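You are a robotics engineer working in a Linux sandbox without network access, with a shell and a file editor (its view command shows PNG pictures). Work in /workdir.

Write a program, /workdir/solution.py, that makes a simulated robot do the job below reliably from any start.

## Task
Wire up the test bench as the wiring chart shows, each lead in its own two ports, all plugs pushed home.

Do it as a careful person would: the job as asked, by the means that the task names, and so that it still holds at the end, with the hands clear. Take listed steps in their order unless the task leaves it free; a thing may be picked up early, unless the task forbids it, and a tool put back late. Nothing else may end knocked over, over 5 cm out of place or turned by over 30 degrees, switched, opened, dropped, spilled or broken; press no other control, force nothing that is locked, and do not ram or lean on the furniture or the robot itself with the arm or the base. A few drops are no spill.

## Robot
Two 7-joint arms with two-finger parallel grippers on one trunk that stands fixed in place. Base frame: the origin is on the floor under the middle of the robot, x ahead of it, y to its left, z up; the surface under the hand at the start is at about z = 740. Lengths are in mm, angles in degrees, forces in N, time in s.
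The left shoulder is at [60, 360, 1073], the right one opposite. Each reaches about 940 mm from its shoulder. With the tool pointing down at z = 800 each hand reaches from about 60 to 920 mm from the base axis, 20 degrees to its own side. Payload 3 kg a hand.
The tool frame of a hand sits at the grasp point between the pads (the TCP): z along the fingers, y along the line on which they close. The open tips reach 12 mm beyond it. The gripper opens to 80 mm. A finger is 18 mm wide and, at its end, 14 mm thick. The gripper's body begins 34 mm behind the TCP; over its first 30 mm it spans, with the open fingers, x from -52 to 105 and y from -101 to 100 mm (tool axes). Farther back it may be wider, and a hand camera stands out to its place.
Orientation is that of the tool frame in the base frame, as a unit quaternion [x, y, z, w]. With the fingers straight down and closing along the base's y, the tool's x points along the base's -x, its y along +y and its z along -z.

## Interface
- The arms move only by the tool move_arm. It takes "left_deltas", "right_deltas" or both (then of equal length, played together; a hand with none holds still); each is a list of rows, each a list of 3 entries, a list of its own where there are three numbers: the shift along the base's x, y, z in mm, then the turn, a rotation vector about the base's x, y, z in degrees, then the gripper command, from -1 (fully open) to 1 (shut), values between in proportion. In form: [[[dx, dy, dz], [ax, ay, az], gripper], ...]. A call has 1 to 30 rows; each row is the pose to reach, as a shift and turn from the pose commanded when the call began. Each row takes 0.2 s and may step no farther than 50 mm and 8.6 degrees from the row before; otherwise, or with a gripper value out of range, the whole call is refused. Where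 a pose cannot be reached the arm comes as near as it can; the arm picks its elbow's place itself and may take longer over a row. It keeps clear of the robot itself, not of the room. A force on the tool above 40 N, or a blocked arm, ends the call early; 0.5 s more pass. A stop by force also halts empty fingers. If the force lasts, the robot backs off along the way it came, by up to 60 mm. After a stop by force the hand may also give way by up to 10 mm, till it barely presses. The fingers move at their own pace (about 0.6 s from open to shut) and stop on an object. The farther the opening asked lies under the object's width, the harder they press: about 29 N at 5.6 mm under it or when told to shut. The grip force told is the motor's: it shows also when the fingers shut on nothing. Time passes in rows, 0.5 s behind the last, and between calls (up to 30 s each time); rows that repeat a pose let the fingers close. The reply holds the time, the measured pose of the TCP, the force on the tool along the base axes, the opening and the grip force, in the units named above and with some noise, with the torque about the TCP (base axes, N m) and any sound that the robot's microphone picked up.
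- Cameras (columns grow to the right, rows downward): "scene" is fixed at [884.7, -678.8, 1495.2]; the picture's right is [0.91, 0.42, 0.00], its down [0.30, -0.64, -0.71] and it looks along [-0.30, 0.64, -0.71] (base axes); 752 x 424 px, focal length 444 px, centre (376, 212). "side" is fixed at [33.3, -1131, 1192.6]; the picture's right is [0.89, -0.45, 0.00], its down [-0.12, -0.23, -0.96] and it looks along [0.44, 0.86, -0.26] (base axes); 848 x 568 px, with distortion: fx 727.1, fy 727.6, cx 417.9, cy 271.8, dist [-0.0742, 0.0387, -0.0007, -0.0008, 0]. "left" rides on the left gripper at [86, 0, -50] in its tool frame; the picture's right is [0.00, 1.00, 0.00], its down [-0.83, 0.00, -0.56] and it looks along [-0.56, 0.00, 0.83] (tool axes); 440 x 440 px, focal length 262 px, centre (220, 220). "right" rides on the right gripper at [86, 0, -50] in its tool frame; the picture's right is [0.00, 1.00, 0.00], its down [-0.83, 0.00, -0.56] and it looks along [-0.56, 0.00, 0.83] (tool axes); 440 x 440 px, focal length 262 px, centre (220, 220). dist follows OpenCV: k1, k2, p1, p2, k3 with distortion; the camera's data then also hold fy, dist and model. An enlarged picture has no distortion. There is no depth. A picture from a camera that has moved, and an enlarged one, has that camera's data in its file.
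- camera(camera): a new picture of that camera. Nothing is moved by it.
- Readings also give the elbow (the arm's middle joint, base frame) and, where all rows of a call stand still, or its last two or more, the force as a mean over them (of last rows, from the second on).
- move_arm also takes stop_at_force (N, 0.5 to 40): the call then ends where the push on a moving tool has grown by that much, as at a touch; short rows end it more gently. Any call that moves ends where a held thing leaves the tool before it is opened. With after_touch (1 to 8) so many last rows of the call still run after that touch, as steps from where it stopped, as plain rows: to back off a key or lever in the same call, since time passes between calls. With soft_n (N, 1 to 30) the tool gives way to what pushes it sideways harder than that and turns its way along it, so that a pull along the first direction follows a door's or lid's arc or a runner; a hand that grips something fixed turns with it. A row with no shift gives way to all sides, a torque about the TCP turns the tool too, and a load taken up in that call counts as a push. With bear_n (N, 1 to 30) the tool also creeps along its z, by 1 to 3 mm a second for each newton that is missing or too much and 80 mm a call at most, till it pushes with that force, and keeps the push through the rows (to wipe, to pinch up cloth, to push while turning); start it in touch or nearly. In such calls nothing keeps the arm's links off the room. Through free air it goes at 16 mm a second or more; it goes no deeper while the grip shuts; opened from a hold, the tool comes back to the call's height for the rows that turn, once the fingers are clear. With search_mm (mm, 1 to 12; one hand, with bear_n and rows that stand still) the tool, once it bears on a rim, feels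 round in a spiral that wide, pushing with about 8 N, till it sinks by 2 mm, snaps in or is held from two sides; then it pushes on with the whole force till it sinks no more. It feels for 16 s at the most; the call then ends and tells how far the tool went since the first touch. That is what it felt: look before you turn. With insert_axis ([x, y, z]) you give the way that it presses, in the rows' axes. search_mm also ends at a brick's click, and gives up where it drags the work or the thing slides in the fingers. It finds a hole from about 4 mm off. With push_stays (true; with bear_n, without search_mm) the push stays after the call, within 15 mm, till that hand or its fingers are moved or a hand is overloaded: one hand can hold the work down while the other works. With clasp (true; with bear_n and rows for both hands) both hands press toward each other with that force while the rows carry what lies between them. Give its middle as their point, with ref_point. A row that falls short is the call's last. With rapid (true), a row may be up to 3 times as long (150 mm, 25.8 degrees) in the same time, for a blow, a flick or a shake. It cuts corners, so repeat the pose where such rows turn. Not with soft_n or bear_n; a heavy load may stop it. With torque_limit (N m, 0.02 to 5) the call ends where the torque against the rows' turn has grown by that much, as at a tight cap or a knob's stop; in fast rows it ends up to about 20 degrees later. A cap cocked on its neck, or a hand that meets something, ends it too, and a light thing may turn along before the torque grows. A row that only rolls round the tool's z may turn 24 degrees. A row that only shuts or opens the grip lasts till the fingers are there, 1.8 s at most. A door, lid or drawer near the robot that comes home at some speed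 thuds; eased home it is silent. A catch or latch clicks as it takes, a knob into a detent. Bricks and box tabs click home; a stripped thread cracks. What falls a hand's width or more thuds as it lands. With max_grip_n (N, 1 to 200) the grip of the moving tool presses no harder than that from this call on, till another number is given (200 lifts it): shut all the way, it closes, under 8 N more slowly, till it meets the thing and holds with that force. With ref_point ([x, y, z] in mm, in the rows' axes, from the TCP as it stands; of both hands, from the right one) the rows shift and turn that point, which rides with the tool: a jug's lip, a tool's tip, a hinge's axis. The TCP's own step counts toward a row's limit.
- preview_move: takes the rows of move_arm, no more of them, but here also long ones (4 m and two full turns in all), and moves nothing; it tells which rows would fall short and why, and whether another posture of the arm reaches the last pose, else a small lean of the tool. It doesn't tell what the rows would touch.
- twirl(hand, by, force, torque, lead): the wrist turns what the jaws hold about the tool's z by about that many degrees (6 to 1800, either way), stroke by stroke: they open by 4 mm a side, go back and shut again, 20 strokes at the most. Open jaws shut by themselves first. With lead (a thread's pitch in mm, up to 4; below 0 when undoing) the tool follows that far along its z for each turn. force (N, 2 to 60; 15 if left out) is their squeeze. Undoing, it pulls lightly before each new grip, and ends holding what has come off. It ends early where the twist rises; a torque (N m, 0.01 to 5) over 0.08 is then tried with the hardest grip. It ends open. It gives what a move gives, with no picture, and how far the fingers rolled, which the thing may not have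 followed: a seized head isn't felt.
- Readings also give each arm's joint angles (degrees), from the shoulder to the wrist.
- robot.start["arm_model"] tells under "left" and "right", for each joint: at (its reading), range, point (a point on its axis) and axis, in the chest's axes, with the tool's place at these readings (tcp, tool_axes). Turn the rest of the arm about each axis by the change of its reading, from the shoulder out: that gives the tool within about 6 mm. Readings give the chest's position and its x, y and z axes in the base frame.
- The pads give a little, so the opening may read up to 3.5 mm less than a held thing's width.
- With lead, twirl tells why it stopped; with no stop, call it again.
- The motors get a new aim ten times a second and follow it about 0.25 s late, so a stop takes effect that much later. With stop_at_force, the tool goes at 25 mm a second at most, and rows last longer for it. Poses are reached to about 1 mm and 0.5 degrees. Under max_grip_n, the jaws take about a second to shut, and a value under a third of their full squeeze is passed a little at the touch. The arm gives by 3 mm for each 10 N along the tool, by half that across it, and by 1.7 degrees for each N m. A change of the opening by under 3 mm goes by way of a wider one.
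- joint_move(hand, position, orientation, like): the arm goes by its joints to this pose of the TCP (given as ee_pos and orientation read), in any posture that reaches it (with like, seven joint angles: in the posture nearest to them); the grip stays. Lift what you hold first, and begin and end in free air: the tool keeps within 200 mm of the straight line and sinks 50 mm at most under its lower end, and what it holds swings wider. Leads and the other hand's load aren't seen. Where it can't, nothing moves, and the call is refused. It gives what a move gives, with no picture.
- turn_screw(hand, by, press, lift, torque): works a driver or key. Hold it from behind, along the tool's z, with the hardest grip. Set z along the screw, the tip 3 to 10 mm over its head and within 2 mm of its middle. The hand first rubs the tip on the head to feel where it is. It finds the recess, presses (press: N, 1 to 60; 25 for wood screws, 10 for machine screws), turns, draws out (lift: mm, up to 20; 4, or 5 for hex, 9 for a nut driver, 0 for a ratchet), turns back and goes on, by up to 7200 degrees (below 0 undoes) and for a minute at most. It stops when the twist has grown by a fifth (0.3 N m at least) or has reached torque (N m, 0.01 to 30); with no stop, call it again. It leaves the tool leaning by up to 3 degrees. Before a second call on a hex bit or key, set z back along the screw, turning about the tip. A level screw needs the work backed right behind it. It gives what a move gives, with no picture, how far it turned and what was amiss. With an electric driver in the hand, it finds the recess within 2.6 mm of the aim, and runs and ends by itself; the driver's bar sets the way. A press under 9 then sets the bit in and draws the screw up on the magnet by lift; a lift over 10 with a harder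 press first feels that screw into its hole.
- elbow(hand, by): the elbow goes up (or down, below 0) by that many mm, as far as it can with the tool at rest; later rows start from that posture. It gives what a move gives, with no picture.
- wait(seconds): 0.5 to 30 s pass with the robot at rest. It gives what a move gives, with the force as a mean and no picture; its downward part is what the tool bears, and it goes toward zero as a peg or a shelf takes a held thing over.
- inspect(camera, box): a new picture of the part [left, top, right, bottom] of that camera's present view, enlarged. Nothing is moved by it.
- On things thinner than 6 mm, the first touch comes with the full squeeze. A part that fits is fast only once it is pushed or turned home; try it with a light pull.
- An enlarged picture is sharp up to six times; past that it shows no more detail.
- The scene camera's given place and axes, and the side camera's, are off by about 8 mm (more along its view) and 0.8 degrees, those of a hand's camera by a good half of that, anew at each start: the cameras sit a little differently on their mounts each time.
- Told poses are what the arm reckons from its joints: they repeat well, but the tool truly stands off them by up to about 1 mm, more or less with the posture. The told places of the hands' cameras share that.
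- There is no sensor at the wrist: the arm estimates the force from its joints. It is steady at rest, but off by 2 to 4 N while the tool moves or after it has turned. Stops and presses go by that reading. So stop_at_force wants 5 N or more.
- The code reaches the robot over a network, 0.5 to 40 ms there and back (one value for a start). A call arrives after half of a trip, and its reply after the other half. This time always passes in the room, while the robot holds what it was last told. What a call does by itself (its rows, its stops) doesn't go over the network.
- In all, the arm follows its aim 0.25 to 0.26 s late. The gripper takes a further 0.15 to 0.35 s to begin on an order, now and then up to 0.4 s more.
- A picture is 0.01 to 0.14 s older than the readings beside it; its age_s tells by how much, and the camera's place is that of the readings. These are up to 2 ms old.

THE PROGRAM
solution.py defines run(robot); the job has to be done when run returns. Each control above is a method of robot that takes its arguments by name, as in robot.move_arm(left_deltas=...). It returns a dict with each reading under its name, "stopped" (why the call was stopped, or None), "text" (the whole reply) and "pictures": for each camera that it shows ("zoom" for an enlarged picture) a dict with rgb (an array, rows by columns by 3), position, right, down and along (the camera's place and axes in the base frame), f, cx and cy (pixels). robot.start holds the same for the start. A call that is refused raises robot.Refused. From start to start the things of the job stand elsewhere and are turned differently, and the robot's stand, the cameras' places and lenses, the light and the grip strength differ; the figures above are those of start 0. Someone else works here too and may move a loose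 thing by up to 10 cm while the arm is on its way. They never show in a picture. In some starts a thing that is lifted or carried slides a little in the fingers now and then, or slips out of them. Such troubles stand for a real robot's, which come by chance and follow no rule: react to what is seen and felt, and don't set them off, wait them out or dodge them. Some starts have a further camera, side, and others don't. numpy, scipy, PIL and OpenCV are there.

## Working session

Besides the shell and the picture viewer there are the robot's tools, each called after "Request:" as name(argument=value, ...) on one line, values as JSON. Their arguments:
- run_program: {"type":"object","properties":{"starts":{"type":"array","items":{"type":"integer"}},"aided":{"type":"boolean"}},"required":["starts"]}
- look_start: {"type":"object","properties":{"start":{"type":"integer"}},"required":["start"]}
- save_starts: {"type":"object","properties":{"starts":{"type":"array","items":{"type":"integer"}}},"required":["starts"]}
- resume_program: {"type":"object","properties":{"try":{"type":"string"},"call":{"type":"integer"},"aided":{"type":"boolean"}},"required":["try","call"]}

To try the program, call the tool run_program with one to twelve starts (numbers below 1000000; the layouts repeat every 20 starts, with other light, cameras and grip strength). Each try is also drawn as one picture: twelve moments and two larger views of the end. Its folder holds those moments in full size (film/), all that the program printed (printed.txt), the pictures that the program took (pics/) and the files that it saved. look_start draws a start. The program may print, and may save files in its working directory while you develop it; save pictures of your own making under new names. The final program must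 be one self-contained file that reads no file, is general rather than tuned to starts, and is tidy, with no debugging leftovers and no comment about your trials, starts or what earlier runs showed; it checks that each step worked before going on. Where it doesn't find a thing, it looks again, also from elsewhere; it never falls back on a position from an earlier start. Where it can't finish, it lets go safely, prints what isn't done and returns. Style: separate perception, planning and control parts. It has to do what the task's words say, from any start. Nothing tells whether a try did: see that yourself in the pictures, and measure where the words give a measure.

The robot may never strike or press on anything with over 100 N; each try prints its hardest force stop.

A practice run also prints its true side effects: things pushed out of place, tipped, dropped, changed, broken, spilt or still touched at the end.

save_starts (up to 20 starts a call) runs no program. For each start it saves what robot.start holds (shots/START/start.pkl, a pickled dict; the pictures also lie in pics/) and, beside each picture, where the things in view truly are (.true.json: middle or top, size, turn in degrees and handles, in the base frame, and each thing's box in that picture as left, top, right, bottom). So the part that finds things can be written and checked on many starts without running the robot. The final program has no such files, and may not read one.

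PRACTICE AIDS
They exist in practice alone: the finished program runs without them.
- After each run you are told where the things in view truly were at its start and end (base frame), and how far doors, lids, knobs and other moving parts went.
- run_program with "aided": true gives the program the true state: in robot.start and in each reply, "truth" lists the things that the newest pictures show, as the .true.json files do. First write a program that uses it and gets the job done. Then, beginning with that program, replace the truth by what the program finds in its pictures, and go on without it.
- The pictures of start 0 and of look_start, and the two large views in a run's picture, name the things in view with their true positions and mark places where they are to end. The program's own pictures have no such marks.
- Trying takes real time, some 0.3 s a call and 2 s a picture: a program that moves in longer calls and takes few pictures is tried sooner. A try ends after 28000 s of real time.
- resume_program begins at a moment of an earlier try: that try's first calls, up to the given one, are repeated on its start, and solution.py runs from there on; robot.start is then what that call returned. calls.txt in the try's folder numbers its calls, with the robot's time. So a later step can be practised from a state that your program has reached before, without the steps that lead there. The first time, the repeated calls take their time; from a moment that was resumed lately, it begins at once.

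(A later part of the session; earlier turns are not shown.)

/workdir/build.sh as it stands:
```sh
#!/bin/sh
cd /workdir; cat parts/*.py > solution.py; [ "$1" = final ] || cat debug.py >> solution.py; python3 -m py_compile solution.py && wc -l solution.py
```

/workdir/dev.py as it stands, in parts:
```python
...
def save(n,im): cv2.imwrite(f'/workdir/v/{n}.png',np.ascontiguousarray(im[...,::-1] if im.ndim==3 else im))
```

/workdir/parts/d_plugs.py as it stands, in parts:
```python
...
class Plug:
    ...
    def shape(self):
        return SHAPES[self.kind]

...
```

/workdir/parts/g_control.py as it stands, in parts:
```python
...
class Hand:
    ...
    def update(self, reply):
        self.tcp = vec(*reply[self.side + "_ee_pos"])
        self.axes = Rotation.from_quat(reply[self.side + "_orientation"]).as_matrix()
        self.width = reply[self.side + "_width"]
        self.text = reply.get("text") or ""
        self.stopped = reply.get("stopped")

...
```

```bash
cd /workdir && cat parts/g_control.py parts/h_job.py debug.py
```

```text
# ----------------------------------------------------------------------------------------------
# Control: one hand
# ----------------------------------------------------------------------------------------------

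SIDES = {"left": 1, "right": -1}
# Each posture of an arm: where it is entered, and the left arm's joint angles there.
POSTURES = {"plain": (tool_axes(), (5, 5, 5, 130, 0, 45, 5)),
            "leaning": (tool_axes(0, 40, True), (-19, 22, 20, 125, -145, 13, -42)),
            "rolling": (tool_axes(0, 45, True), (96, 68, -53, 121, 44, 4, -134))}
SAFE_HEIGHT = TABLE + 190


class Hand:
    def __init__(self, robot, side):
        self.robot, self.side = robot, side
        self.mount, self.shifts = np.zeros(6), []
        self.posture, self.opening = "plain", 80.0
        self.update(robot.start)

    def update(self, reply):
        self.tcp = vec(*reply[self.side + "_ee_pos"])
        self.axes = Rotation.from_quat(reply[self.side + "_orientation"]).as_matrix()
        self.width = reply[self.side + "_width"]
        self.text = reply.get("text") or ""
        self.stopped = reply.get("stopped")

    def row(self, tcp, axes):
        spin = Rotation.from_matrix(axes @ self.axes.T).as_rotvec(degrees=True)
        return [(tcp - self.tcp).tolist(), spin.tolist(), 1 - self.opening / 40]

    def send(self, poses, **options):
        rows = [self.row(*pose) for pose in poses]
        self.update(self.robot.move_arm(**{self.side + "_deltas": rows}, **options))

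    def steps(self, path, stride, swing):
        """A path cut into poses no farther apart than stride and swing."""
        poses, (tcp, axes) = [], (self.tcp, self.axes)
        for goal, goal_axes in path:
            spin = Rotation.from_matrix(goal_axes @ axes.T).as_rotvec()
            count = int(max(np.linalg.norm(goal - tcp) / stride, np.degrees(np.linalg.norm(spin)) / swing)) + 1
            poses += [(tcp + part * (goal - tcp), Rotation.from_rotvec(part * spin).as_matrix() @ axes)
                      for part in np.arange(1, count + 1) / count]
            tcp, axes = goal, goal_axes
        return poses

    def follow(self, path, stride=40.0, **options):
        """Moves through the poses of a path; True if the last one was reached."""
        poses = self.steps(path, stride, 7.5)
        while poses:
            count = 1
            while count < min(len(poses), 30) and np.trace(poses[count][1] @ self.axes.T) > -0.6:
                count += 1
            self.send(poses[:count], **options)
            if self.stopped or not self.is_at(poses[count - 1], 6.0):
                return False
            poses = poses[count:]
        return True

    def is_at(self, pose, slack):
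        spin = Rotation.from_matrix(pose[1] @ self.axes.T).magnitude()
        return np.linalg.norm(pose[0] - self.tcp) < slack and np.degrees(spin) < slack / 2

    def can_follow(self, path):
        rows = [self.row(*pose) for pose in self.steps(path, 400, 65)]
        return "fall short" not in self.robot.preview_move(**{self.side + "_deltas": rows})["text"]

    def grip(self, opening):
        self.opening = opening
        self.send([(self.tcp, self.axes)])

    def rise(self, height=SAFE_HEIGHT):
        return [(self.tcp + max(0.0, height - self.tcp[2]) * UP, self.axes)]

    def travel(self, tcp, axes):
        """Goes to a pose over the top of everything on the bench."""
        height = max(min(SAFE_HEIGHT, tcp[2] + 40), min(self.tcp[2], tcp[2]))
        return self.follow(self.rise(height) + [(tcp + max(0.0, height - tcp[2]) * UP, axes), (tcp, axes)])

    def take_posture(self, posture):
        if posture == self.posture:
            return True
        sign = SIDES[self.side]
        axes, joints = POSTURES[posture]
        for place in (vec(540, sign * 230, 1010), vec(500, sign * 330, 1050)):
            self.travel(place, POSTURES[self.posture][0] if self.posture else self.axes)
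            try:
                self.update(self.robot.joint_move(
                    hand=self.side, position=place.tolist(), orientation=Rotation.from_matrix(axes).as_quat().tolist(),
                    like=(np.array(joints) * np.resize([sign, 1], 7)).tolist()))
            except self.robot.Refused:
                continue
            if self.is_at((place, axes), 10.0):
                self.posture = posture
                return True
        return False

    def park(self):
        self.opening = 80.0
        self.take_posture("plain")
        self.travel(vec(420, SIDES[self.side] * 590, 1040), POSTURES[self.posture][0])

    def picture(self, box=None):
        if box is None:
            reply = self.robot.camera(camera=self.side)
        else:
            reply = self.robot.inspect(camera=self.side, box=[int(edge) for edge in box])
        picture = next(iter(reply["pictures"].values()))
        self.shifts.append(make_view(picture, self.width).tcp - self.tcp)
        return picture

    def view_of(self, picture):
        return make_view(picture, self.width, self.mount, np.median(self.shifts[-5:], axis=0))

    def look(self, points=None):
        """A view from where the hand is, enlarged to hold just these points if any are given."""
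        if points is None:
            return self.view_of(self.picture())
        pixels = project_tool({"f": 262.0, "cx": 220, "cy": 220}, (points - self.tcp) @ self.axes, self.mount)
        size = np.clip(np.ptp(pixels, axis=0).max() + 12, 90, 438)
        low = np.clip((pixels.min(0) + pixels.max(0) - size) / 2, 0, 439 - size).astype(int)
        return self.view_of(self.picture(np.r_[low, low + int(size)]))

    def look_down_at(self, point, height, yaw):
        """Brings the camera nearly over a point, with the TCP at that height."""
        self.opening = 80.0
        if self.posture == "plain":
            return self.travel(point * vec(1, 1, 0) + height * UP + 5 * heading(yaw), tool_axes(yaw, -18))
        return self.travel(point * vec(1, 1, 0) + height * UP - (0.42 * (height - TABLE)) * heading(yaw),
                           tool_axes(yaw, 42, True))

    def calibrate(self):
        """Finds the camera's true place from the pads at three openings."""
        shots = [(self.picture(), self.width)]
        for opening, box in ((42, (100, 200, 340, 440)), (16, (130, 250, 310, 430))):
            self.grip(opening)
            shots.append((self.picture(box), self.width))
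        self.grip(80)
        mount = fit_mount(shots)
        if mount is not None:
            self.mount = mount
        return mount is not None


# ----------------------------------------------------------------------------------------------
# Control: the job
# ----------------------------------------------------------------------------------------------

class NotFound(Exception):
    pass


class Job:
    MAX_STEPS, MAX_FAILURES = 70, 7

    def __init__(self, robot):
        self.hands = {side: Hand(robot, side) for side in SIDES}
        self.hand = None
        self.bench = None

    def use(self, side):
        """Makes that hand the working one; the other waits out of its way."""
        if self.hand is not self.hands[side]:
            self.hands["left" if side == "right" else "right"].park()
            self.hand = self.hands[side]
        return self.hand

    # ---- Getting to know the bench

    def calibrate(self, side):
        hand = self.use(side)
        for y, tilt in ((170, 27), (330, 10), (250, -15)):
            hand.travel(vec(520, SIDES[side] * y, 1100), tool_axes(0, tilt))
            if hand.calibrate():
                return
        raise NotFound(f"the {side} camera could not be calibrated")

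    def locate_row(self):
        hand = self.use("left")
        for x, y in ((500, 0), (500, 200), (500, -150), (620, 50), (400, 50)):
            hand.travel(vec(x, y, 1030), tool_axes(0, 8))
            row = find_row(hand.look())
            if row is not None:
                return row
        raise NotFound("the devices were not found")

    def read_wiring(self, row):
        hand = self.use("left")
        for back, y in ((150, -60), (190, 40), (120, -140)):
            hand.travel(row.to_base((-back, y, 1120)), tool_axes(row.yaw, 27))
            guess = Frame(row.to_base((180, -50, 0)), row.yaw)
            chart = find_chart(hand.look(), guess, (80, 240, 0), 2.5, range(-18, 19, 2))
            if chart is None:
                continue
            view = hand.look(chart.to_base(chart_points(vec(-215, 215, -215, 215), vec(100, 100, 230, 230))))
            chart = find_chart(view, chart, (16, 5, 10), 1.0, np.arange(-2, 2.1, 0.5))
            colours = chart and read_chart(view, chart)
            if colours:
                return chart, colours
        raise NotFound("the chart could not be read")

    def view_device(self, device, frame, back=0.0, aside=0.0):
        hand = self.use(device.hand)
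        hand.opening = 80.0
        place, tilt = ((-40, -5), (5, -18))[device.plane != "front"]
        hand.travel(frame.to_base((place - back, aside, 915)), tool_axes(frame.yaw, tilt))
        return hand.look(frame.to_base(corners((-55, -device.extent[0] - 20, 760), (20, device.extent[0] + 20, 790))
                                       if device.plane == "front" else
                                       corners((-55, -device.extent[0] - 15, 772), (110, device.extent[0] + 15, 772))))

    def locate_device(self, device, row):
        frame = Frame(row.to_base((0, device.row_y, 0)), row.yaw)
        for back, aside in ((0, 0), (50, 0), (30, 40), (30, -40)):
            view = self.view_device(device, frame, back, aside)
            score, found = match_device(view, device, frame, (30, 30), 1.0)
            score, found = match_device(view, device, found, (3, 3), 0.25)
            if score > 0.35:
                return found
        raise NotFound(f"the {device.name} was not found")

    def survey(self):
        self.calibrate("right")
        self.calibrate("left")
        row = self.locate_row()
        chart, colours = self.read_wiring(row)
        frames = {device.name: self.locate_device(device, row) for device in DEVICES}
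        run = frames[DEVICES[0].name].origin - frames[DEVICES[-1].name].origin
        yaw = float(np.degrees(np.arctan2(-run[0], run[1])))
        origin = np.mean([frames[device.name].origin - device.row_y * heading(yaw + 90) for device in DEVICES], axis=0)
        self.bench = Bench(Frame(origin, yaw), frames, chart, colours)

    # ---- Keeping track of the loose plugs

    def map_table(self, view, middle, reach, step):
        """Notes the leads and loose plugs that a view shows within reach of a point."""
        bench = self.bench
        top = TopMap(view, middle[:2] - reach, middle[:2] + reach, step, TABLE + 5, bench.hidden())
        local = bench.row.to_local(top.points)
        top.restrict((local[..., 0] < 15) & (local[..., 0] > -330) & (local[..., 1] > -590))
        keep = ~top.shows(bench.clutter, 0)
        points, colours = top.lead_points()
        bench.clutter = np.r_[bench.clutter[keep], points]
        bench.clutter_colour = np.r_[bench.clutter_colour[keep], colours]
        loose = []
        for colour in COLOURS:
            kinds = bench.loose_kinds(colour)
            found = find_plugs(top, colour, kinds) if kinds else []
            unseen = [plug for plug in bench.loose if plug.colour == colour and not top.shows(plug.centre[None], 14)[0]]
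            found = [plug for plug in found if top.shows(plug.centre[None], 14)[0]
                     or not any(overlap(plug, other) for other in unseen)]
            loose += merge_plugs(found + [plug for plug in unseen if not any(overlap(plug, other) for other in found)], kinds)
        bench.loose = loose

    def overview(self, y, depth=120.0, height=TABLE + 235):
        middle = self.bench.row.to_base((-depth, y, TABLE))
        self.hand.look_down_at(middle, height, self.bench.row.yaw)
        self.map_table(self.hand.look(), middle, vec(210, 270), 1.0)

    def search(self, side, thorough=False):
        """Looks over the part of the table where that hand's leads lie."""
        self.use(side)
        stops = (-30, 240) if side == "left" else (-390, -170)
        for y in stops:
            self.overview(y + (60 * SIDES[side] if thorough else 0), 170 if thorough else 120)

    def close_look(self, plug):
        """The same plug as seen from just above it, or None if it is gone."""
        self.hand.look_down_at(plug.centre, TABLE + 115, self.bench.row.yaw)
        view = self.hand.look(plug.centre + corners((-85, -85, 0), (85, 85, 0)))
        self.map_table(view, plug.centre, vec(95, 95), 0.5)
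        near = [other for other in self.bench.loose if other.colour == plug.colour
                and np.linalg.norm(other.centre - plug.centre) < 22]
        return min(near, key=lambda other: np.linalg.norm(other.centre - plug.centre), default=None)

    # ---- Handling a plug

    def pick_up(self, plug, grasp):
        """Closes the fingers on a plug; returns their height above plan, or None after a miss."""
        hand, pose = self.hand, grasp.pick_pose(plug)
        hand.opening = grasp.opening
        above, near = raised(pose, 75, 15)
        if hand.follow([(above[0] * vec(1, 1, 0) + hand.tcp[2] * UP, above[1]), above, near], 25):
            hand.follow([pose], 2.5, stop_at_force=8)
            high = hand.tcp[2] - pose[0][2]
            if high + grasp.floor < SHAPES[plug.kind].height * 0.55:
                hand.grip(0)
                if hand.width > 1.5:
                    return high
        self.let_go(grasp.opening)
        return None

    def let_go(self, opening):
        hand = self.hand
        hand.grip(opening)
        hand.follow([(hand.tcp - 22 * hand.axes[:, 2], hand.axes)], 8)
        hand.follow(hand.rise(TABLE + 110), 25)

    def holding(self, grasp):
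        return abs(self.hand.width - SHAPES[grasp.kind].held) < 1.0

    def lay_down(self, grasp, spot, yaw):
        hand, shape = self.hand, SHAPES[grasp.kind]
        pose = grasp.pose(spot + shape.length / 2 * heading(yaw), turn("z", yaw))
        hand.follow(hand.rise(TABLE + 48) + raised(pose, max(35, hand.tcp[2] - pose[0][2]), 16), 15)
        hand.follow(raised(pose, 1.5), 2.5, stop_at_force=8)
        self.let_go(shape.width + 12)

    def shift(self, port, plug):
        """Moves a plug to a free place where it can be taken squarely."""
        choice = shifting_grasp(self.bench, plug)
        if choice is None or self.pick_up(plug, choice[1]) is None:
            return False
        grasp, hand = choice[1], self.hand
        spot = free_spot(self.bench, plug, port.place)
        hand.follow([(hand.tcp + 20 * UP - 10 * heading(self.bench.row.yaw), hand.axes)], 10)
        if grasp.skew == 180:
            self.lay_down(grasp, spot, self.bench.row.yaw + np.sign(wrap(plug.yaw - self.bench.row.yaw)) * 90)
        else:
            self.lay_down(grasp, spot, self.bench.row.yaw)
        return True

    def press_home(self, port, grasp):
        """Feels the held plug into its port; True once it has clicked in at full depth."""
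        hand, ahead = self.hand, port.axes[:, 0]
        home = grasp.port_pose(port)
        for search in (4, 7):
            hand.follow([grasp.port_pose(port, SHAPES[port.kind].metal + STANDOFF)], 3, stop_at_force=8)
            if not self.holding(grasp):
                return False
            hand.send([(hand.tcp, hand.axes)] * 3, bear_n=15, search_mm=search, insert_axis=ahead.tolist())
            short = (home[0] - hand.tcp) @ ahead
            if "snap" in hand.text and short < 5:
                return True
            hand.follow([(hand.tcp - (SHAPES[port.kind].metal + STANDOFF + 4 - short) * ahead, hand.axes)], 4)
        return False

    def plug_in(self, port, plug):
        hand, bench = self.hand, self.bench
        holds = [hold for hold in holds_for(bench, port) if hold.posture == hand.posture]
        choice = plugging_grasp(bench, plug, holds)
        if choice is None or choice[0] > CROWDED:
            return False
        grasp = choice[1]
        pose = grasp.pick_pose(plug)
        if not hand.can_follow(raised(pose, 75, 0) + carry_path(bench, port, grasp, pose) + [grasp.port_pose(port)]):
            plug.awkward = True
            return False
        high = self.pick_up(plug, grasp)
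        if high is None:
            return False
        grasp.floor += high
        path = carry_path(bench, port, grasp, (hand.tcp, hand.axes))
        hand.follow(path[:1], 8)
        if self.holding(grasp) and hand.follow(path[1:], 20) and self.press_home(port, grasp):
            port.filled = True
            bench.loose.remove(plug)
            self.let_go(SHAPES[port.kind].width + 7)
            return True
        if hand.width > 1.5:
            self.put_back(port, plug, grasp)
        else:
            self.let_go(grasp.opening)
        return False

    def put_back(self, port, plug, grasp):
        hand, bench = self.hand, self.bench
        if port.upright and hand.axes[2, 0] < 0.5:
            back = carry_path(bench, port, grasp, grasp.pick_pose(plug))[2:-1][::-1]
            start = min(range(len(back)), key=lambda k: Rotation.from_matrix(back[k][1] @ hand.axes.T).magnitude())
            hand.follow(hand.rise(TABLE + 110) + back[start:], 20)
        else:
            away = max(0.0, 90 - bench.depth(hand.tcp)) * heading(bench.row.yaw)
            hand.follow([(hand.rise(TABLE + 70)[0][0] - away, hand.axes)], 15)
        self.lay_down(grasp, free_spot(bench, plug, port.place), bench.row.yaw)

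    def do_step(self, step):
        hand = self.use(step.port.hand)
        plug = self.close_look(step.plug) if hand.take_posture(step.posture) else None
        if plug is None or plug.kind != step.plug.kind:
            done = False
        elif step.shift:
            self.shift(step.port, plug)
            done = False
        else:
            done = self.plug_in(step.port, plug)
        step.port.failures += not done
        self.overview(self.bench.row.to_local((step.plug.centre + step.port.place) / 2)[1])

    def wire(self):
        bench = self.bench
        self.search("right")
        self.search("left")
        searches = 0
        for _ in range(self.MAX_STEPS):
            ports = [port for port in bench.open_ports() if port.failures < self.MAX_FAILURES]
            if not ports:
                break
            step = next_step(bench, ports, self.hand.side, self.hand.posture)
            if step is not None:
                self.do_step(step)
            elif searches < 6:
                searches += 1
                self.search(ports[0].hand, searches % 2 == 0)
            else:
                break

    def finish(self):
        for hand in sorted(self.hands.values(), key=lambda hand: hand is not self.hand):
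            hand.park()


def run(robot):
    job = Job(robot)
    try:
        job.survey()
        job.wire()
        for port in job.bench.open_ports():
            print(f"Not done: the {port.colour} lead is not in {port.name}.")
    except NotFound as problem:
        print(f"Not done: no lead is plugged in, because {problem}.")
    job.finish()


# ==== development hooks ====
import pickle as _pk, time as _tm, traceback as _tb
np.set_printoptions(suppress=True, precision=1, linewidth=200)
_S = dict(n=0, t=0, truth=None, views=[], t0=_tm.time())
def _p(*a): print(f"[{_S['n']} t{_S['t']:.0f}]", *a, flush=True)
class _Spy:
    def __init__(s, r): s.r = r; s.start = r.start; s.Refused = r.Refused
    def __getattr__(s, k):
        def f(**kw):
            _S['n'] += 1
            try: o = getattr(s.r, k)(**kw)
            except s.r.Refused as e: _p('REFUSED', k, e); raise
            _S['t'] = o.get('time_s', _S['t']); _S['truth'] = o.get('truth') or _S['truth']
            ex = [l[:150] for l in (o.get('text') or '').split('\n') if l and not l.startswith(('left_', 'right_', 'chest', 'time_s', 'left joints', 'right joints', 'stops so far')) and 'every row is in' not in l]
            if ex and k not in ('camera', 'inspect'): _p('  ~', k, ' | '.join(ex).replace('the commanded pose is now the measured one', '').replace('stopped in row 3 ', ''))
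            return o
        return f
def _wrap(cls, name, show):
    old = getattr(cls, name)
    def f(s, *a, **k):
        r = old(s, *a, **k); m = show(s, r, *a)
        if m: _p(name, m)
        return r
    setattr(cls, name, f)
def _pl(p): return p and f"{p.colour}/{p.kind[-1]} {p.centre[:2]} {p.yaw:.0f} s{p.score:.2f}"
def _tr(colour, at):
    T = [t for t in _S['truth'] or [] if t['name'] == colour + ' plug']
    if not T: return ''
    t = min(T, key=lambda t: np.linalg.norm(at - t['centre'])); return f"true {t['centre']} yaw{wrap(t['yaw']+90):.0f} tilt{t['tilt']}"
def _view(s, v, pic):
    _S['views'].append((_S['n'], s.side, v, _S['truth']))
_wrap(Hand, 'view_of', _view)
_wrap(Hand, 'calibrate', lambda s, r: f"{s.side} {r} {s.mount}")
_wrap(Job, 'locate_device', lambda s, r, d, row: f"{d.name} {r.origin[:2]}")
_wrap(Job, 'read_wiring', lambda s, r, row: f"{row.origin} {row.yaw} {r[1]}")
_wrap(Job, 'close_look', lambda s, r, p: f"{_pl(r)} {_tr(p.colour, p.centre)}")
_wrap(Job, 'pick_up', lambda s, r, p, g: f"{g.posture} tilt{g.tilt} lead{g.lead} floor{g.floor:.1f} gap{g.gap} skew{g.skew:.0f} crowd{crowding(s.bench,p,g):.0f} -> high {r if r is None else round(r,1)} w{s.hand.width}")
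_wrap(Job, 'press_home', lambda s, r, p, g: f"{p.name} {r} off {(s.hand.tcp-g.port_pose(p)[0])@p.axes} w{s.hand.width}")
_wrap(Job, 'lay_down', lambda s, r, g, sp, y: f"{sp}")
_wrap(Job, 'search', lambda s, r, *a: f"{[_pl(p) for p in s.bench.loose]}")
_do = Job.do_step
def _do2(s, st):
    _p('STEP', 'SHIFT' if st.shift else 'plug', st.port.name, st.posture, _pl(st.plug), 'loose', len(s.bench.loose), '/', len(s.bench.open_ports()), f"real{_tm.time()-_S['t0']:.0f}")
    _S.setdefault('benches', []).append((_S['n'], _pk.dumps(_plain(s.bench)))); return _do(s, st)
Job.do_step = _do2
def _plain(o):
    if isinstance(o, (list, tuple)): return type(o)(_plain(x) for x in o)
    if isinstance(o, dict): return {k: _plain(v) for k, v in o.items()}
    if hasattr(o, '__dict__'): return dict(_cls=type(o).__name__, **_plain(o.__dict__))
    return o
_fin = Job.finish
def _fin2(s):
    if s.bench is not None:
        _S.setdefault('benches', []).append((_S['n'], _pk.dumps(_plain(s.bench))))
        _p('RESULT filled', sum(p.filled for p in s.bench.ports), 'failures', sum(p.failures for p in s.bench.ports))
        for d in DEVICES[::-1]:
            s.use(d.hand).take_posture('plain'); s.view_device(d, s.bench.frames[d.name])
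    _fin(s)
Job.finish = _fin2
_run = run
def run(robot):
    try: _run(_Spy(robot))
    except Exception: _tb.print_exc(file=__import__('sys').stdout)
    _pk.dump((_plain(_S['views']), _S.get('benches')), open('dbg.pkl', 'wb'))
```

```bash
cd /workdir && python3 - <<'E'
import re
p='parts/h_job.py'; s=open(p).read()
s=s.replace("(local[..., 0] > -330)","(local[..., 0] > -292)")
open(p,'w').write(s)
E
./build.sh && cat dev.py data.py | head -80; ls runs
```

```text
1416 solution.py
import glob,pickle,sys,time
for _f in sorted(glob.glob('/workdir/parts/*.py')): exec(compile(open(_f).read(),_f,'exec'))
from data import log
from mont import mont
np.set_printoptions(suppress=True,precision=2,linewidth=200)
def views(s):
    L=log(s);M=pickle.load(open('/workdir/mounts.pkl','rb'));out=[]
    for l in L:
        sd=l['side'];B=[make_view(x['pic'],0).tcp-np.array(x['st'][sd+'_ee_pos']) for x in L if x['side']==sd]
        out.append(make_view(l['pic'],l['st'][sd+'_width'],M[2*s+(sd=='right')],np.median(B,0)))
    return out
def topview(v,x1,y1,h,w,s=1.,z=745.):
    I,J=np.mgrid[:h,:w];return v.sample(np.stack([x1-I*s,y1-J*s,0*I+z],-1))
def save(n,im): cv2.imwrite(f'/workdir/v/{n}.png',np.ascontiguousarray(im[...,::-1] if im.ndim==3 else im))
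import pickle
def log(s): return pickle.load(open(f'runs/{"009" if s<10 else "010"}_start{s}/log.pkl','rb'))
002_start0
003_start0
004_start0
005_start0
006_start0
007_start0
008_start0
009_start0
009_start1
009_start2
009_start3
009_start4
009_start5
009_start6
009_start7
009_start8
009_start9
010_start10
010_start11
010_start12
010_start13
010_start14
010_start15
010_start16
010_start17
010_start18
010_start19
```

Request:
run_program(starts=[0], aided=true)

```text
start 0: the program ran to its end; ended at 952 s after 492 calls; force stops 0; side effects: none; picture: runs/011_start0/film.png
truly, at the start (base frame, mm): black lead middle [535.0, 288.0, 743.0]; black plug middle [640.0, 349.0, 745.0], turned -72.0 degrees; black plug middle [656.0, 299.0, 745.0], turned -72.0 degrees; red lead middle [540.0, 157.0, 743.0]; red plug middle [660.0, 175.0, 745.0], turned -93.0 degrees; red plug middle [657.0, 124.0, 745.0], turned -93.0 degrees; blue lead middle [492.0, 3.0, 743.0]; blue plug middle [594.0, 55.0, 745.0], turned -69.0 degrees; blue plug middle [618.0, 10.0, 745.0], turned -81.0 degrees; yellow lead middle [513.0, -115.0, 744.0]; yellow plug middle [622.0, -60.0, 745.0], turned -65.0 degrees; yellow plug middle [632.0, -107.0, 745.0], turned -81.0 degrees; white lead middle [540.0, -204.0, 743.0]; white plug middle [645.0, -172.0, 744.0], turned -95.0 degrees; white plug middle [665.0, -228.0, 743.0], turned -87.0 degrees; green lead middle [496.0, -209.0, 742.0]
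truly, at the end (base frame, mm): black lead middle [566.0, 231.0, 749.0]; black plug middle [641.0, 349.0, 746.0], turned -56.0 degrees; black plug middle [707.0, 188.0, 770.0], turned -90.0 degrees; red lead middle [592.0, 206.0, 754.0]; red plug middle [708.0, 280.0, 770.0], turned -91.0 degrees; red plug middle [708.0, 150.0, 770.0], turned -90.0 degrees; blue lead middle [654.0, -31.0, 760.0]; blue plug middle [545.0, 101.0, 746.0], turned 81.0 degrees; blue plug middle [729.0, -34.0, 783.0], turned 90.0 degrees; yellow lead middle [661.0, -64.0, 773.0]; yellow plug middle [707.0, 52.0, 770.0], turned -90.0 degrees; yellow plug middle [729.0, -66.0, 783.0], turned 82.0 degrees; white lead middle [595.0, -232.0, 755.0]; white plug middle [705.0, -152.0, 770.0], turned -90.0 degrees; white plug middle [707.0, -319.0, 769.0], turned -91.0 degrees; green lead middle [493.0, -239.0, 743.0]
_down [609.2  79.6 745.5]
[396 t802] STEP SHIFT tester LO plain blue/a [611.2  77.2] 135 s0.86 loose 2 / 4 real1274
[398 t805] close_look blue/a [610.7  77.2] 135 s0.93 true [608.0, 79.0, 746.0] yaw134 tilt90
[401 t812] pick_up plain tilt0 lead13 floor1.0 gap6 skew180 crowd1 -> high 0.0 w9.9
[407 t823] lay_down [569.1  37.2 745.5]
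[414 t837] search ['black/a [636.4 346.8] 34 s0.73', 'blue/a [549.2 100.7] 171 s0.81']
[418 t842] search ['black/a [636.4 346.8] 34 s0.73', 'blue/a [549.2 100.7] 171 s0.81', 'green/c [ 600.9 -306.4] -20 s0.50']
[418 t842] STEP SHIFT phone B plain green/c [ 600.9 -306.4] -20 s0.50 loose 3 / 4 real1336
[420 t845] close_look green/c [ 602.4 -305.4] -28 s0.71 
[425 t853] pick_up plain tilt0 lead13 floor4.3 gap6 skew0 crowd4 -> high None w24.5
[427 t855] STEP SHIFT phone B plain green/c [ 600.8 -304.8] -24 s0.54 loose 3 / 4 real1355
[429 t858] close_look green/c [ 602.2 -305.3] -28 s0.72 
[434 t866] pick_up plain tilt0 lead13 floor4.3 gap6 skew0 crowd3 -> high None w23.9
[436 t868] STEP SHIFT phone B plain green/c [ 599.8 -305.1] -24 s0.52 loose 3 / 4 real1372
[438 t872] close_look green/c [ 602.2 -305. ] -28 s0.71 
[443 t880] pick_up plain tilt0 lead13 floor4.3 gap6 skew0 crowd4 -> high None w24.5
[445 t882] STEP SHIFT phone B plain green/c [ 600.8 -304.2] -24 s0.54 loose 3 / 4 real1391
[447 t886] close_look green/c [ 602.2 -305.7] -28 s0.70 
[452 t893] pick_up plain tilt0 lead13 floor4.3 gap6 skew0 crowd3 -> high None w24.9
[454 t896] STEP SHIFT phone B plain green/c [ 600.8 -304.7] -24 s0.54 loose 3 / 4 real1409
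[456 t898] close_look green/c [ 602.3 -305.2] -28 s0.70 
[461 t906] pick_up plain tilt0 lead13 floor4.3 gap6 skew0 crowd3 -> high None w24.7
[467 t913] search ['black/a [636.4 346.8] 34 s0.73', 'blue/a [549.2 100.7] 171 s0.81']
[471 t919] search ['black/a [636.4 346.8] 34 s0.73', 'blue/a [549.2 100.7] 171 s0.81', 'green/c [ 599.9 -306.4] -24 s0.48']
[475 t924] search ['black/a [636.4 346.8] 34 s0.73', 'blue/a [549.2 100.7] 171 s0.81']
[479 t930] search ['black/a [636.4 346.8] 34 s0.73', 'blue/a [549.2 100.7] 171 s0.81', 'green/c [ 599.9 -306.4] -24 s0.48']
Not done: the black lead is not in supply -.
Not done: the blue lead is not in tester LO.
Not done: the green lead is not in charger 2.
Not done: the green lead is not in phone B.
[479 t930] RESULT filled 10 failures 30
[485 t943]   ~ move_arm left hand out of reach, approached as far as the arm can: row 19 (row 19: the arm is stretched; short by 40.0 mm and 1.0 degrees)
```

```bash
cd /workdir && cut -c1-230 runs/011_start0/printed.txt | head -150
```

```text
[8 t9] calibrate right True [-0.6  2.  -3.4 -0.5  0.1 -0.1]
[16 t20] calibrate left True [ 1.6 -1.5 -3.3  0.2 -0.6 -0.2]
[24 t30] read_wiring [721.6   1.1   0. ] 0.0 ['black', 'red', 'black', 'red', 'blue', 'yellow', 'blue', 'yellow', 'white', 'green', 'orange', 'white', 'green', 'orange']
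[26 t36] locate_device supply [719.6 300.6]
[28 t39] locate_device tester [718.7 120.1]
[29 t41]   ~ move_arm left hand out of reach, approached as far as the arm can: row 5 (row 5: the arm is stretched; short by 5.0 mm and 0.0 degrees)
[30 t41] locate_device meter [719.4 -49.4]
[33 t50] locate_device charger [ 718.8 -189.8]
[35 t52] locate_device phones [ 718.9 -389.4]
[39 t59] search ['blue/a [590.9  54.5] 21 s0.77', 'blue/a [615.9  10.5] 11 s0.76', 'yellow/a [618.9 -60.5] 26 s0.73', 'yellow/a [ 628.9 -106.5] 9 s0.70', 'white/a [ 644.9 -171.5] -4 s0.79', 'white/c [ 664.9 -226.5] 4 s0.75', 'gree
[44 t74] search ['black/a [638.4 348.5] 19 s0.74', 'black/a [654.4 299.5] 17 s0.73', 'red/a [658.4 175.5] -4 s0.84', 'red/a [655.4 124.5] -4 s0.83', 'blue/a [616.3  10.5] 9 s0.77', 'blue/a [591.4  54.5] 23 s0.77', 'yellow/a [620.1
[44 t74] STEP plug tester HI plain yellow/a [620.1 -60.5] 24 s0.77 loose 14 / 14 real101
[46 t83] close_look yellow/a [620.6 -60.5] 26 s0.84 true [622.0, -60.0, 745.0] yaw25 tilt90
[50 t92] pick_up plain tilt10 lead14.5 floor1.0 gap6 skew-0 crowd1 -> high -0.1 w9.9
[54 t102]   ~ move_arm the left tool went since the first touch: [6.3, -0.1, 0.1] | heard: snap | (left hand): it sank and bears again, or is held from two sides; 
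[54 t102] press_home tester HI True off [-0.7  0.1 -0.1] w9.9
[59 t107] STEP plug meter V rolling yellow/a [ 633.1 -105.1] -32 s0.79 loose 13 / 13 real160
[63 t125] close_look yellow/a [ 632.6 -105.1] -30 s0.87 true [635.0, -107.0, 746.0] yaw-30 tilt90
[64 t125]   ~ preview_move left hand would fall short: row 8, 9, 10, 11 (row 8: joint 7 at its end (1 is at the shoulder); short by 1.0 mm and 36.0 degrees; another posture of t
[66 t128] STEP plug meter COM rolling blue/a [615.    9.8] 9 s0.81 loose 13 / 13 real190
[68 t138] close_look blue/a [615.5  10.3] 9 s0.83 true [618.0, 10.0, 746.0] yaw9 tilt90
[72 t145] pick_up rolling tilt45 lead19.0 floor1.0 gap6 skew-0 crowd4 -> high -0.0 w9.5
[77 t162]   ~ move_arm the left tool went since the first touch: [-0.2, 0.0, -6.1] | heard: snap | (left hand): it sank and bears again, or is held from two sides; 
[77 t162] press_home meter COM True off [-1.3  0.7  0.1] w9.5
[81 t169]   ~ move_arm left hand out of reach, approached as far as the arm can: row 20 (row 20: joint 7 at its end (1 is at the shoulder); short by 9.0 mm and 8.0 degrees)
[82 t169] STEP plug phone A plain white/c [ 664.  -226.2] 4 s0.70 loose 12 / 12 real275
[83 t177]   ~ move_arm left hand out of reach, approached as far as the arm can: row 2 (row 2: joint 7 at its end (1 is at the shoulder); short by 25.0 mm and 6.0 degrees)
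[87 t189] close_look white/c [ 665.  -227.2] 2 s0.86 true [665.0, -228.0, 743.0] yaw3 tilt90
[91 t198] pick_up plain tilt0 lead13.5 floor1.0 gap6 skew-0 crowd0 -> high -0.1 w11.2
[95 t208]   ~ move_arm the right tool went since the first touch: [5.7, 0.2, 0.4] | heard: snap | (right hand): it sank and bears again, or is held from two sides; 
[95 t208] press_home phone A True off [-0.9 -0.3  0.5] w11.2
[100 t213] STEP plug phone C plain orange/c [ 569.8 -437.7] -11 s0.66 loose 11 / 11 real341
[102 t222] close_look orange/c [ 571.8 -438.2] -13 s0.85 
[106 t229] pick_up plain tilt0 lead13.5 floor1.0 gap6 skew0 crowd17 -> high 0.6 w11.2
[110 t238]   ~ move_arm the right tool went since the first touch: [5.7, 0.6, 0.4] | heard: snap | (right hand): it sank and bears again, or is held from two sides; 
[110 t238] press_home phone C True off [-0.9  0.3 -0.2] w11.2
[115 t244] STEP plug charger 3 plain orange/a [ 581.7 -387.5] -2 s0.62 loose 9 / 10 real393
[117 t250] close_look orange/a [ 582.1 -387. ] 0 s0.86 
[119 t255] STEP plug charger 3 plain orange/a [ 580.8 -386.6] 2 s0.62 loose 10 / 10 real411
[121 t262] close_look orange/a [ 581.8 -387.1] 0 s0.84 
[123 t267] STEP plug charger 3 plain orange/a [ 580.8 -386.2] 2 s0.62 loose 10 / 10 real432
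[125 t275] close_look orange/a [ 581.8 -387.2] 0 s0.85 
[129 t283] pick_up plain tilt0 lead13.5 floor1.0 gap6 skew-0 crowd18 -> high -0.4 w15.2
[133 t293]   ~ move_arm the right tool went since the first touch: [6.8, -0.2, 0.4] | heard: snap | (right hand): it sank and bears again, or is held from two sides; 
[133 t293] press_home charger 3 True off [-1.3 -0.1  1.1] w15.2
[138 t298] STEP SHIFT phone B plain green/c [ 600.8 -304.9] -26 s0.59 loose 8 / 9 real508
[140 t305] close_look green/c [ 602.8 -304.9] -30 s0.74 
[145 t314] pick_up plain tilt0 lead13 floor4.3 gap6 skew0 crowd5 -> high None w24.5
[147 t316] STEP SHIFT phone B plain green/c [ 600.8 -304.1] -24 s0.58 loose 8 / 9 real540
[149 t323] close_look green/c [ 602.8 -304.6] -30 s0.74 
[154 t332] pick_up plain tilt0 lead13 floor4.3 gap6 skew0 crowd4 -> high None w24.1
[156 t334] STEP SHIFT meter V plain yellow/a [ 651.8 -123.7] -40 s0.66 loose 8 / 9 real572
[158 t347]   ~ move_arm left hand out of reach, approached as far as the arm can: row 21 (row 21: the arm is stretched; short by 19.0 mm and 0.0 degrees)
[159 t347] close_look yellow/a [ 653.3 -122.2] -34 s0.63 true [656.0, -125.0, 746.0] yaw-32 tilt90
[162 t356] pick_up plain tilt0 lead29 floor4.3 gap6 skew0 crowd15 -> high -0.1 w9.7
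[168 t365] lay_down [ 589.  -112.1  745.5]
[170 t367] STEP plug charger 1 plain white/a [ 647.  -170.5] 0 s0.79 loose 8 / 9 real632
[173 t381] close_look white/a [ 646.5 -171. ] 0 s0.88 true [647.0, -171.0, 744.0] yaw-2 tilt90
[177 t387] pick_up plain tilt0 lead13.5 floor1.0 gap6 skew-0 crowd0 -> high 0.6 w15.2
[181 t396]   ~ move_arm the right tool went since the first touch: [6.7, 0.4, 0.5] | heard: snap | (right hand): it sank and bears again, or is held from two sides; 
[181 t396] press_home charger 1 True off [-0.7 -0.1  0.1] w15.2
[186 t401] STEP plug meter V rolling yellow/a [ 594.  -118.1] -47 s0.71 loose 6 / 8 real701
[191 t419] close_look yellow/a [ 595.  -118.6] -45 s0.86 true [596.0, -121.0, 746.0] yaw-46 tilt90
[195 t426] pick_up rolling tilt45 lead19.0 floor1.0 gap6 skew0 crowd7 -> high 0.6 w10.1
[200 t443]   ~ move_arm the left tool went since the first touch: [0.0, 0.1, -6.0] | heard: snap | (left hand): it sank and bears again, or is held from two sides; 
[200 t443] press_home meter V True off [-1.   0.7 -0.2] w10.1
[204 t451]   ~ move_arm left hand out of reach, approached as far as the arm can: row 19 (row 19: joint 2, 7 at its end (1 is at the shoulder); short by 10.0 mm and 9.0 degre
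[205 t451] STEP SHIFT tester IN+ plain red/a [656.1 176.3] 0 s0.73 loose 5 / 7 real801
[206 t456]   ~ move_arm left hand out of reach, approached as far as the arm can: row 2 (row 2: joint 2, 7 at its end (1 is at the shoulder); short by 9.0 mm and 3.0 degrees)
[209 t463] close_look red/a [658.1 176.3] -2 s0.91 true [660.0, 175.0, 745.0] yaw-3 tilt90
[212 t470] pick_up plain tilt0 lead13 floor1.0 gap6 skew0 crowd5 -> high 0.6 w9.7
[218 t479] lay_down [609.3 226.3 745.5]
[220 t481] STEP plug supply - leaning black/a [653.3 299.3] 17 s0.77 loose 4 / 7 real837
[224 t491] close_look None true [656.0, 299.0, 745.0] yaw18 tilt90
[226 t494] STEP plug tester IN- leaning black/a [650.4 298. ] 17 s0.77 loose 5 / 7 real852
[228 t500] close_look None true [656.0, 299.0, 745.0] yaw18 tilt90
[230 t504] STEP plug tester IN- leaning black/a [652.4 299.1] 17 s0.74 loose 5 / 7 real862
[232 t508] close_look None true [656.0, 299.0, 745.0] yaw18 tilt90
[234 t511] STEP plug tester IN+ plain red/a [653.4 124.7] -4 s0.82 loose 5 / 7 real872
[238 t522] close_look red/a [654.9 124.2] -4 s0.89 true [657.0, 124.0, 746.0] yaw-3 tilt90
[242 t529] pick_up plain tilt20 lead16.0 floor1.0 gap6 skew0 crowd3 -> high -0.0 w9.9
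[246 t539]   ~ move_arm the left tool went since the first touch: [5.9, -0.1, 0.3] | heard: snap | (left hand): it sank and bears again, or is held from two sides; 
[246 t539] press_home tester IN+ True off [-0.4 -0.1  0. ] w9.9
[251 t545] STEP plug supply - leaning black/a [652.3 298.5] 17 s0.74 loose 3 / 6 real910
[255 t555] close_look None true [656.0, 299.0, 745.0] yaw18 tilt90
[257 t558] STEP plug tester IN- leaning black/a [650.4 298.6] 17 s0.76 loose 4 / 6 real926
[259 t564] close_look None true [656.0, 299.0, 745.0] yaw18 tilt90
[261 t566] STEP plug tester IN- leaning black/a [651.4 299.4] 17 s0.74 loose 4 / 6 real936
[263 t571] close_look None true [656.0, 299.0, 745.0] yaw18 tilt90
[265 t574] STEP plug tester IN- leaning black/a [652.4 299.9] 17 s0.75 loose 4 / 6 real945
[267 t579] close_look black/a [651.9 298.4] 17 s0.73 true [656.0, 299.0, 745.0] yaw18 tilt90
[271 t584] pick_up leaning tilt40 lead18.5 floor1.0 gap6 skew-0 crowd0 -> high 0.1 w9.7
[275 t595]   ~ move_arm the left tool went since the first touch: [6.0, -0.2, 0.2] | heard: snap | (left hand): it sank and bears again, or is held from two sides; 
[275 t595] press_home tester IN- True off [-1.8 -0.8  0.7] w9.7
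[280 t601] STEP plug supply + leaning red/a [608.4 228.1] 9 s0.75 loose 3 / 5 real982
[282 t605] close_look red/a [609.4 227.6] 9 s0.82 true [613.0, 228.0, 746.0] yaw8 tilt90
[286 t613] pick_up leaning tilt45 lead19.0 floor1.0 gap6 skew-0 crowd9 -> high 0.6 w9.9
[290 t623]   ~ move_arm the left tool went since the first touch: [6.4, -0.1, 0.1] | heard: snap | (left hand): it sank and bears again, or is held from two sides; 
[290 t623] press_home supply + True off [-1.7 -0.3  0.4] w9.9
[295 t628] STEP plug supply - leaning black/a [638.4 347.4] 34 s0.73 loose 2 / 4 real1017
[297 t631] close_look None true [641.0, 349.0, 746.0] yaw34 tilt90
[299 t634] STEP plug supply - leaning black/a [637.4 347.1] 34 s0.74 loose 2 / 4 real1023
[301 t637] close_look None true [641.0, 349.0, 746.0] yaw34 tilt90
[303 t639] STEP plug supply - leaning black/a [636.4 346.9] 36 s0.73 loose 2 / 4 real1029
[305 t642] close_look None true [641.0, 349.0, 746.0] yaw34 tilt90
[307 t644] STEP plug supply - leaning black/a [636.4 346.8] 34 s0.73 loose 2 / 4 real1036
[309 t646] close_look None true [641.0, 349.0, 746.0] yaw34 tilt90
[311 t648] STEP plug supply - leaning black/a [636.4 346.8] 34 s0.74 loose 2 / 4 real1042
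[313 t651] close_look None true [641.0, 349.0, 746.0] yaw34 tilt90
[315 t653] STEP SHIFT tester LO plain blue/a [614.4  64.4] 116 s0.81 loose 2 / 4 real1047
[319 t662] close_look blue/a [615.9  63.9] 114 s0.86 true [614.0, 66.0, 746.0] yaw113 tilt90
[322 t669] pick_up plain tilt20 lead13 floor1.0 gap6 skew180 crowd0 -> high 0.6 w9.9
[329 t681] lay_down [579.1  33.9 745.5]
[331 t685] STEP SHIFT tester LO plain blue/a [581.2  31.3] -178 s0.86 loose 2 / 4 real1088
[333 t688] close_look blue/a [580.7  31.8] -180 s0.91 true [577.0, 31.0, 746.0] yaw-180 tilt90
[336 t693] pick_up plain tilt0 lead13 floor4.3 gap6 skew180 crowd0 -> high 0.1 w9.7
[342 t703] lay_down [609.2  71.8 745.5]
[344 t707] STEP SHIFT tester LO plain blue/a [611.2  69.8] 133 s0.87 loose 2 / 4 real1116
[346 t710] close_look blue/a [611.2  69.8] 133 s0.92 true [608.0, 71.0, 746.0] yaw132 tilt90
[349 t716] pick_up plain tilt0 lead13 floor1.0 gap6 skew180 crowd1 -> high 0.5 w9.9
[355 t729] lay_down [569.1  29.8 745.5]
[357 t733] STEP SHIFT tester LO plain blue/a [562.2  44. ] -180 s0.87 loose 2 / 4 real1156
[359 t736] close_look blue/a [561.7  44. ] -180 s0.92 true [558.0, 43.0, 746.0] yaw179 tilt90
[362 t741] pick_up plain tilt0 lead13 floor4.3 gap6 skew180 crowd0 -> high -0.3 w9.7
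[368 t751] lay_down [609.2  83.9 745.5]
[370 t755] STEP SHIFT tester LO plain blue/a [611.2  82.1] 133 s0.86 loose 2 / 4 real1186
[372 t757] close_look blue/a [611.7  81.6] 131 s0.91 true [609.0, 83.0, 746.0] yaw131 tilt90
[375 t764] pick_up plain tilt0 lead13 floor1.0 gap6 skew180 crowd4 -> high -0.4 w10.1
[381 t776] lay_down [569.2  41.6 745.5]
[383 t780] STEP SHIFT tester LO plain blue/a [570.2  40.2] -180 s0.84 loose 2 / 4 real1232
[385 t783] close_look blue/a [569.7  39.7] -176 s0.89 true [566.0, 39.0, 746.0] yaw-178 tilt90
[388 t788] pick_up plain tilt0 lead13 floor4.3 gap6 skew180 crowd0 -> high 0.4 w9.7
[394 t798] lay_down [609.2  79.6 745.5]
[396 t802] STEP SHIFT tester LO plain blue/a [611.2  77.2] 135 s0.86 loose 2 / 4 real1274
[398 t805] close_look blue/a [610.7  77.2] 135 s0.93 true [608.0, 79.0, 746.0] yaw134 tilt90
[401 t812] pick_up plain tilt0 lead13 floor1.0 gap6 skew180 crowd1 -> high 0.0 w9.9
[407 t823] lay_down [569.1  37.2 745.5]
[414 t837] search ['black/a [636.4 346.8] 34 s0.73', 'blue/a [549.2 100.7] 171 s0.81']
[418 t842] search ['black/a [636.4 346.8] 34 s0.73', 'blue/a [549.2 100.7] 171 s0.81', 'green/c [ 600.9 -306.4] -20 s0.50']
[418 t842] STEP SHIFT phone B plain green/c [ 600.9 -306.4] -20 s0.50 loose 3 / 4 real1336
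[420 t845] close_look green/c [ 602.4 -305.4] -28 s0.71 
[425 t853] pick_up plain tilt0 lead13 floor4.3 gap6 skew0 crowd4 -> high None w24.5
[427 t855] STEP SHIFT phone B plain green/c [ 600.8 -304.8] -24 s0.54 loose 3 / 4 real1355
[429 t858] close_look green/c [ 602.2 -305.3] -28 s0.72 
[434 t866] pick_up plain tilt0 lead13 floor4.3 gap6 skew0 crowd3 -> high None w23.9
[436 t868] STEP SHIFT phone B plain green/c [ 599.8 -305.1] -24 s0.52 loose 3 / 4 real1372
[438 t872] close_look green/c [ 602.2 -305. ] -28 s0.71 
[443 t880] pick_up plain tilt0 lead13 floor4.3 gap6 skew0 crowd4 -> high None w24.5
[445 t882] STEP SHIFT phone B plain green/c [ 600.8 -304.2] -24 s0.54 loose 3 / 4 real1391
[447 t886] close_look green/c [ 602.2 -305.7] -28 s0.70 
```

View /workdir/runs/011_start0/film.png

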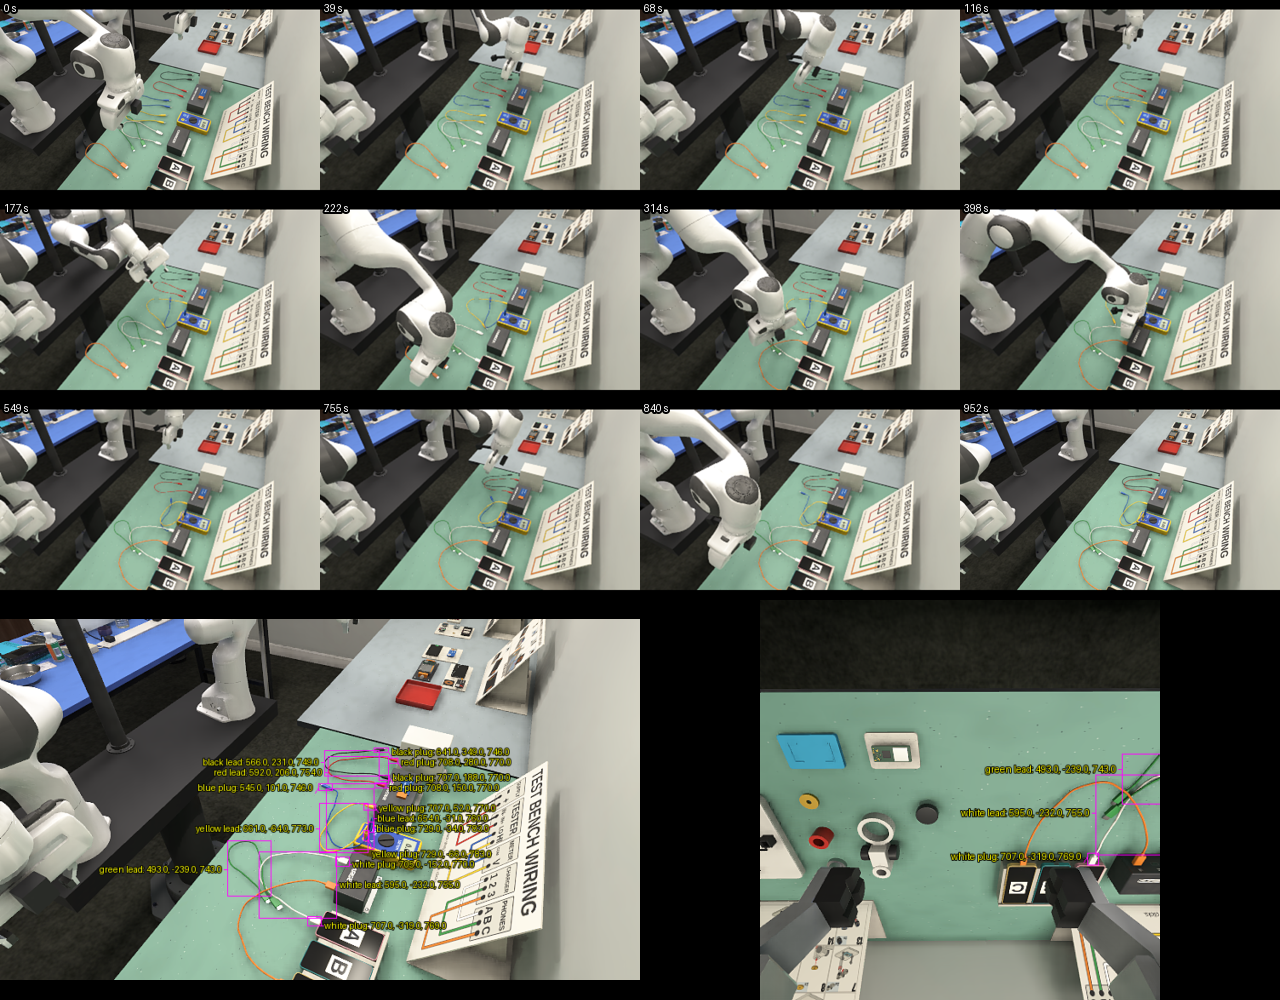

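```bash
cd /workdir && cat mont.py && ls runs/011_start0 && cat >> dev.py <<'E'
def _obj(o):
    if isinstance(o,(list,tuple)): return type(o)(_obj(x) for x in o)
    if isinstance(o,dict):
        if '_cls' in o:
            c=globals()[o['_cls']];r=c.__new__(c);r.__dict__.update({k:_obj(v) for k,v in o.items() if k!='_cls'});return r
        return {k:_obj(v) for k,v in o.items()}
    return o
def dbg(run):
    d=glob.glob(f'/workdir/runs/{run}*/dbg.pkl')[0];V,B=pickle.load(open(d,'rb'))
    return {n:(_obj(v),sd,t) for n,sd,v,t in V},{n:_obj(pickle.loads(b)) for n,b in B or []}
def sheet(name,ims,cols=4,size=440):
    out=[]
    for lab,im in ims:
        im=cv2.resize(np.ascontiguousarray(im),(size,int(size*im.shape[0]/im.shape[1])),interpolation=cv2.INTER_AREA).copy();cv2.putText(im,str(lab),(4,18),0,.6,(255,255,0),2);out.append(im)
    h=max(i.shape[0] for i in out);out=[np.pad(i,((0,h-i.shape[0]),(0,0),(0,0))) for i in out]
    while len(out)%cols: out.append(0*out[0])
    save(name,np.vstack([np.hstack(out[i:i+cols]) for i in range(0,len(out),cols)]))
E
cat > sv.py <<'E'
exec(open('/workdir/dev.py').read())
V,B=dbg(sys.argv[1])
if len(sys.argv)==2: print(list(V));sys.exit()
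ns=[min(V,key=lambda k:abs(k-int(a))) for a in sys.argv[2:]]
sheet('sv',[(n,V[n][0].rgb) for n in ns],4 if len(ns)>6 else 3,400 if len(ns)>6 else 500)
E
python3 sv.py 011_start0; python3 sv.py 011_start0 37 39 42 44 59 63 66 82 100 115 117 138
```

```text
import sys,cv2,numpy as np
def mont(ims,cols,scale=1.0,labels=None):
    ims=[cv2.resize(i,None,fx=scale,fy=scale,interpolation=cv2.INTER_AREA if scale<1 else cv2.INTER_CUBIC) for i in ims]
    h=max(i.shape[0] for i in ims);w=max(i.shape[1] for i in ims)
    rows=(len(ims)+cols-1)//cols
    out=np.zeros((rows*h,cols*w,3),np.uint8)
    for k,i in enumerate(ims):
        r,c=divmod(k,cols); out[r*h:r*h+i.shape[0],c*w:c*w+i.shape[1]]=i
        if labels: cv2.putText(out,str(labels[k]),(c*w+4,r*h+16),0,0.55,(0,255,255),2)
    return out
if __name__=='__main__':
    out,cols,scale=sys.argv[1],int(sys.argv[2]),float(sys.argv[3])
    fs=sys.argv[4:]
    cv2.imwrite(out,mont([cv2.imread(f) for f in fs],cols,scale,[f.split('/')[-1][:-4] if 'shots' not in f else f.split('/')[1] for f in fs]))
calls.txt
dbg.pkl
film
film.png
pics
printed.txt
solution.py
[18, 20, 21, 23, 24, 26, 28, 30, 33, 35, 37, 39, 42, 44, 46, 59, 63, 66, 68, 82, 87, 100, 102, 115, 117, 119, 121, 123, 125, 138, 140, 147, 149, 156, 159, 170, 173, 186, 191, 205, 209, 220, 224, 226, 228, 230, 232, 234, 238, 251, 255, 257, 259, 261, 263, 265, 267, 280, 282, 295, 297, 299, 301, 303, 305, 307, 309, 311, 313, 315, 319, 331, 333, 344, 346, 357, 359, 370, 372, 383, 385, 396, 398, 409, 412, 414, 416, 418, 420, 427, 429, 436, 438, 445, 447, 454, 456, 463, 465, 467, 469, 471, 473, 475, 477, 479, 481, 483, 486, 488, 490]
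```

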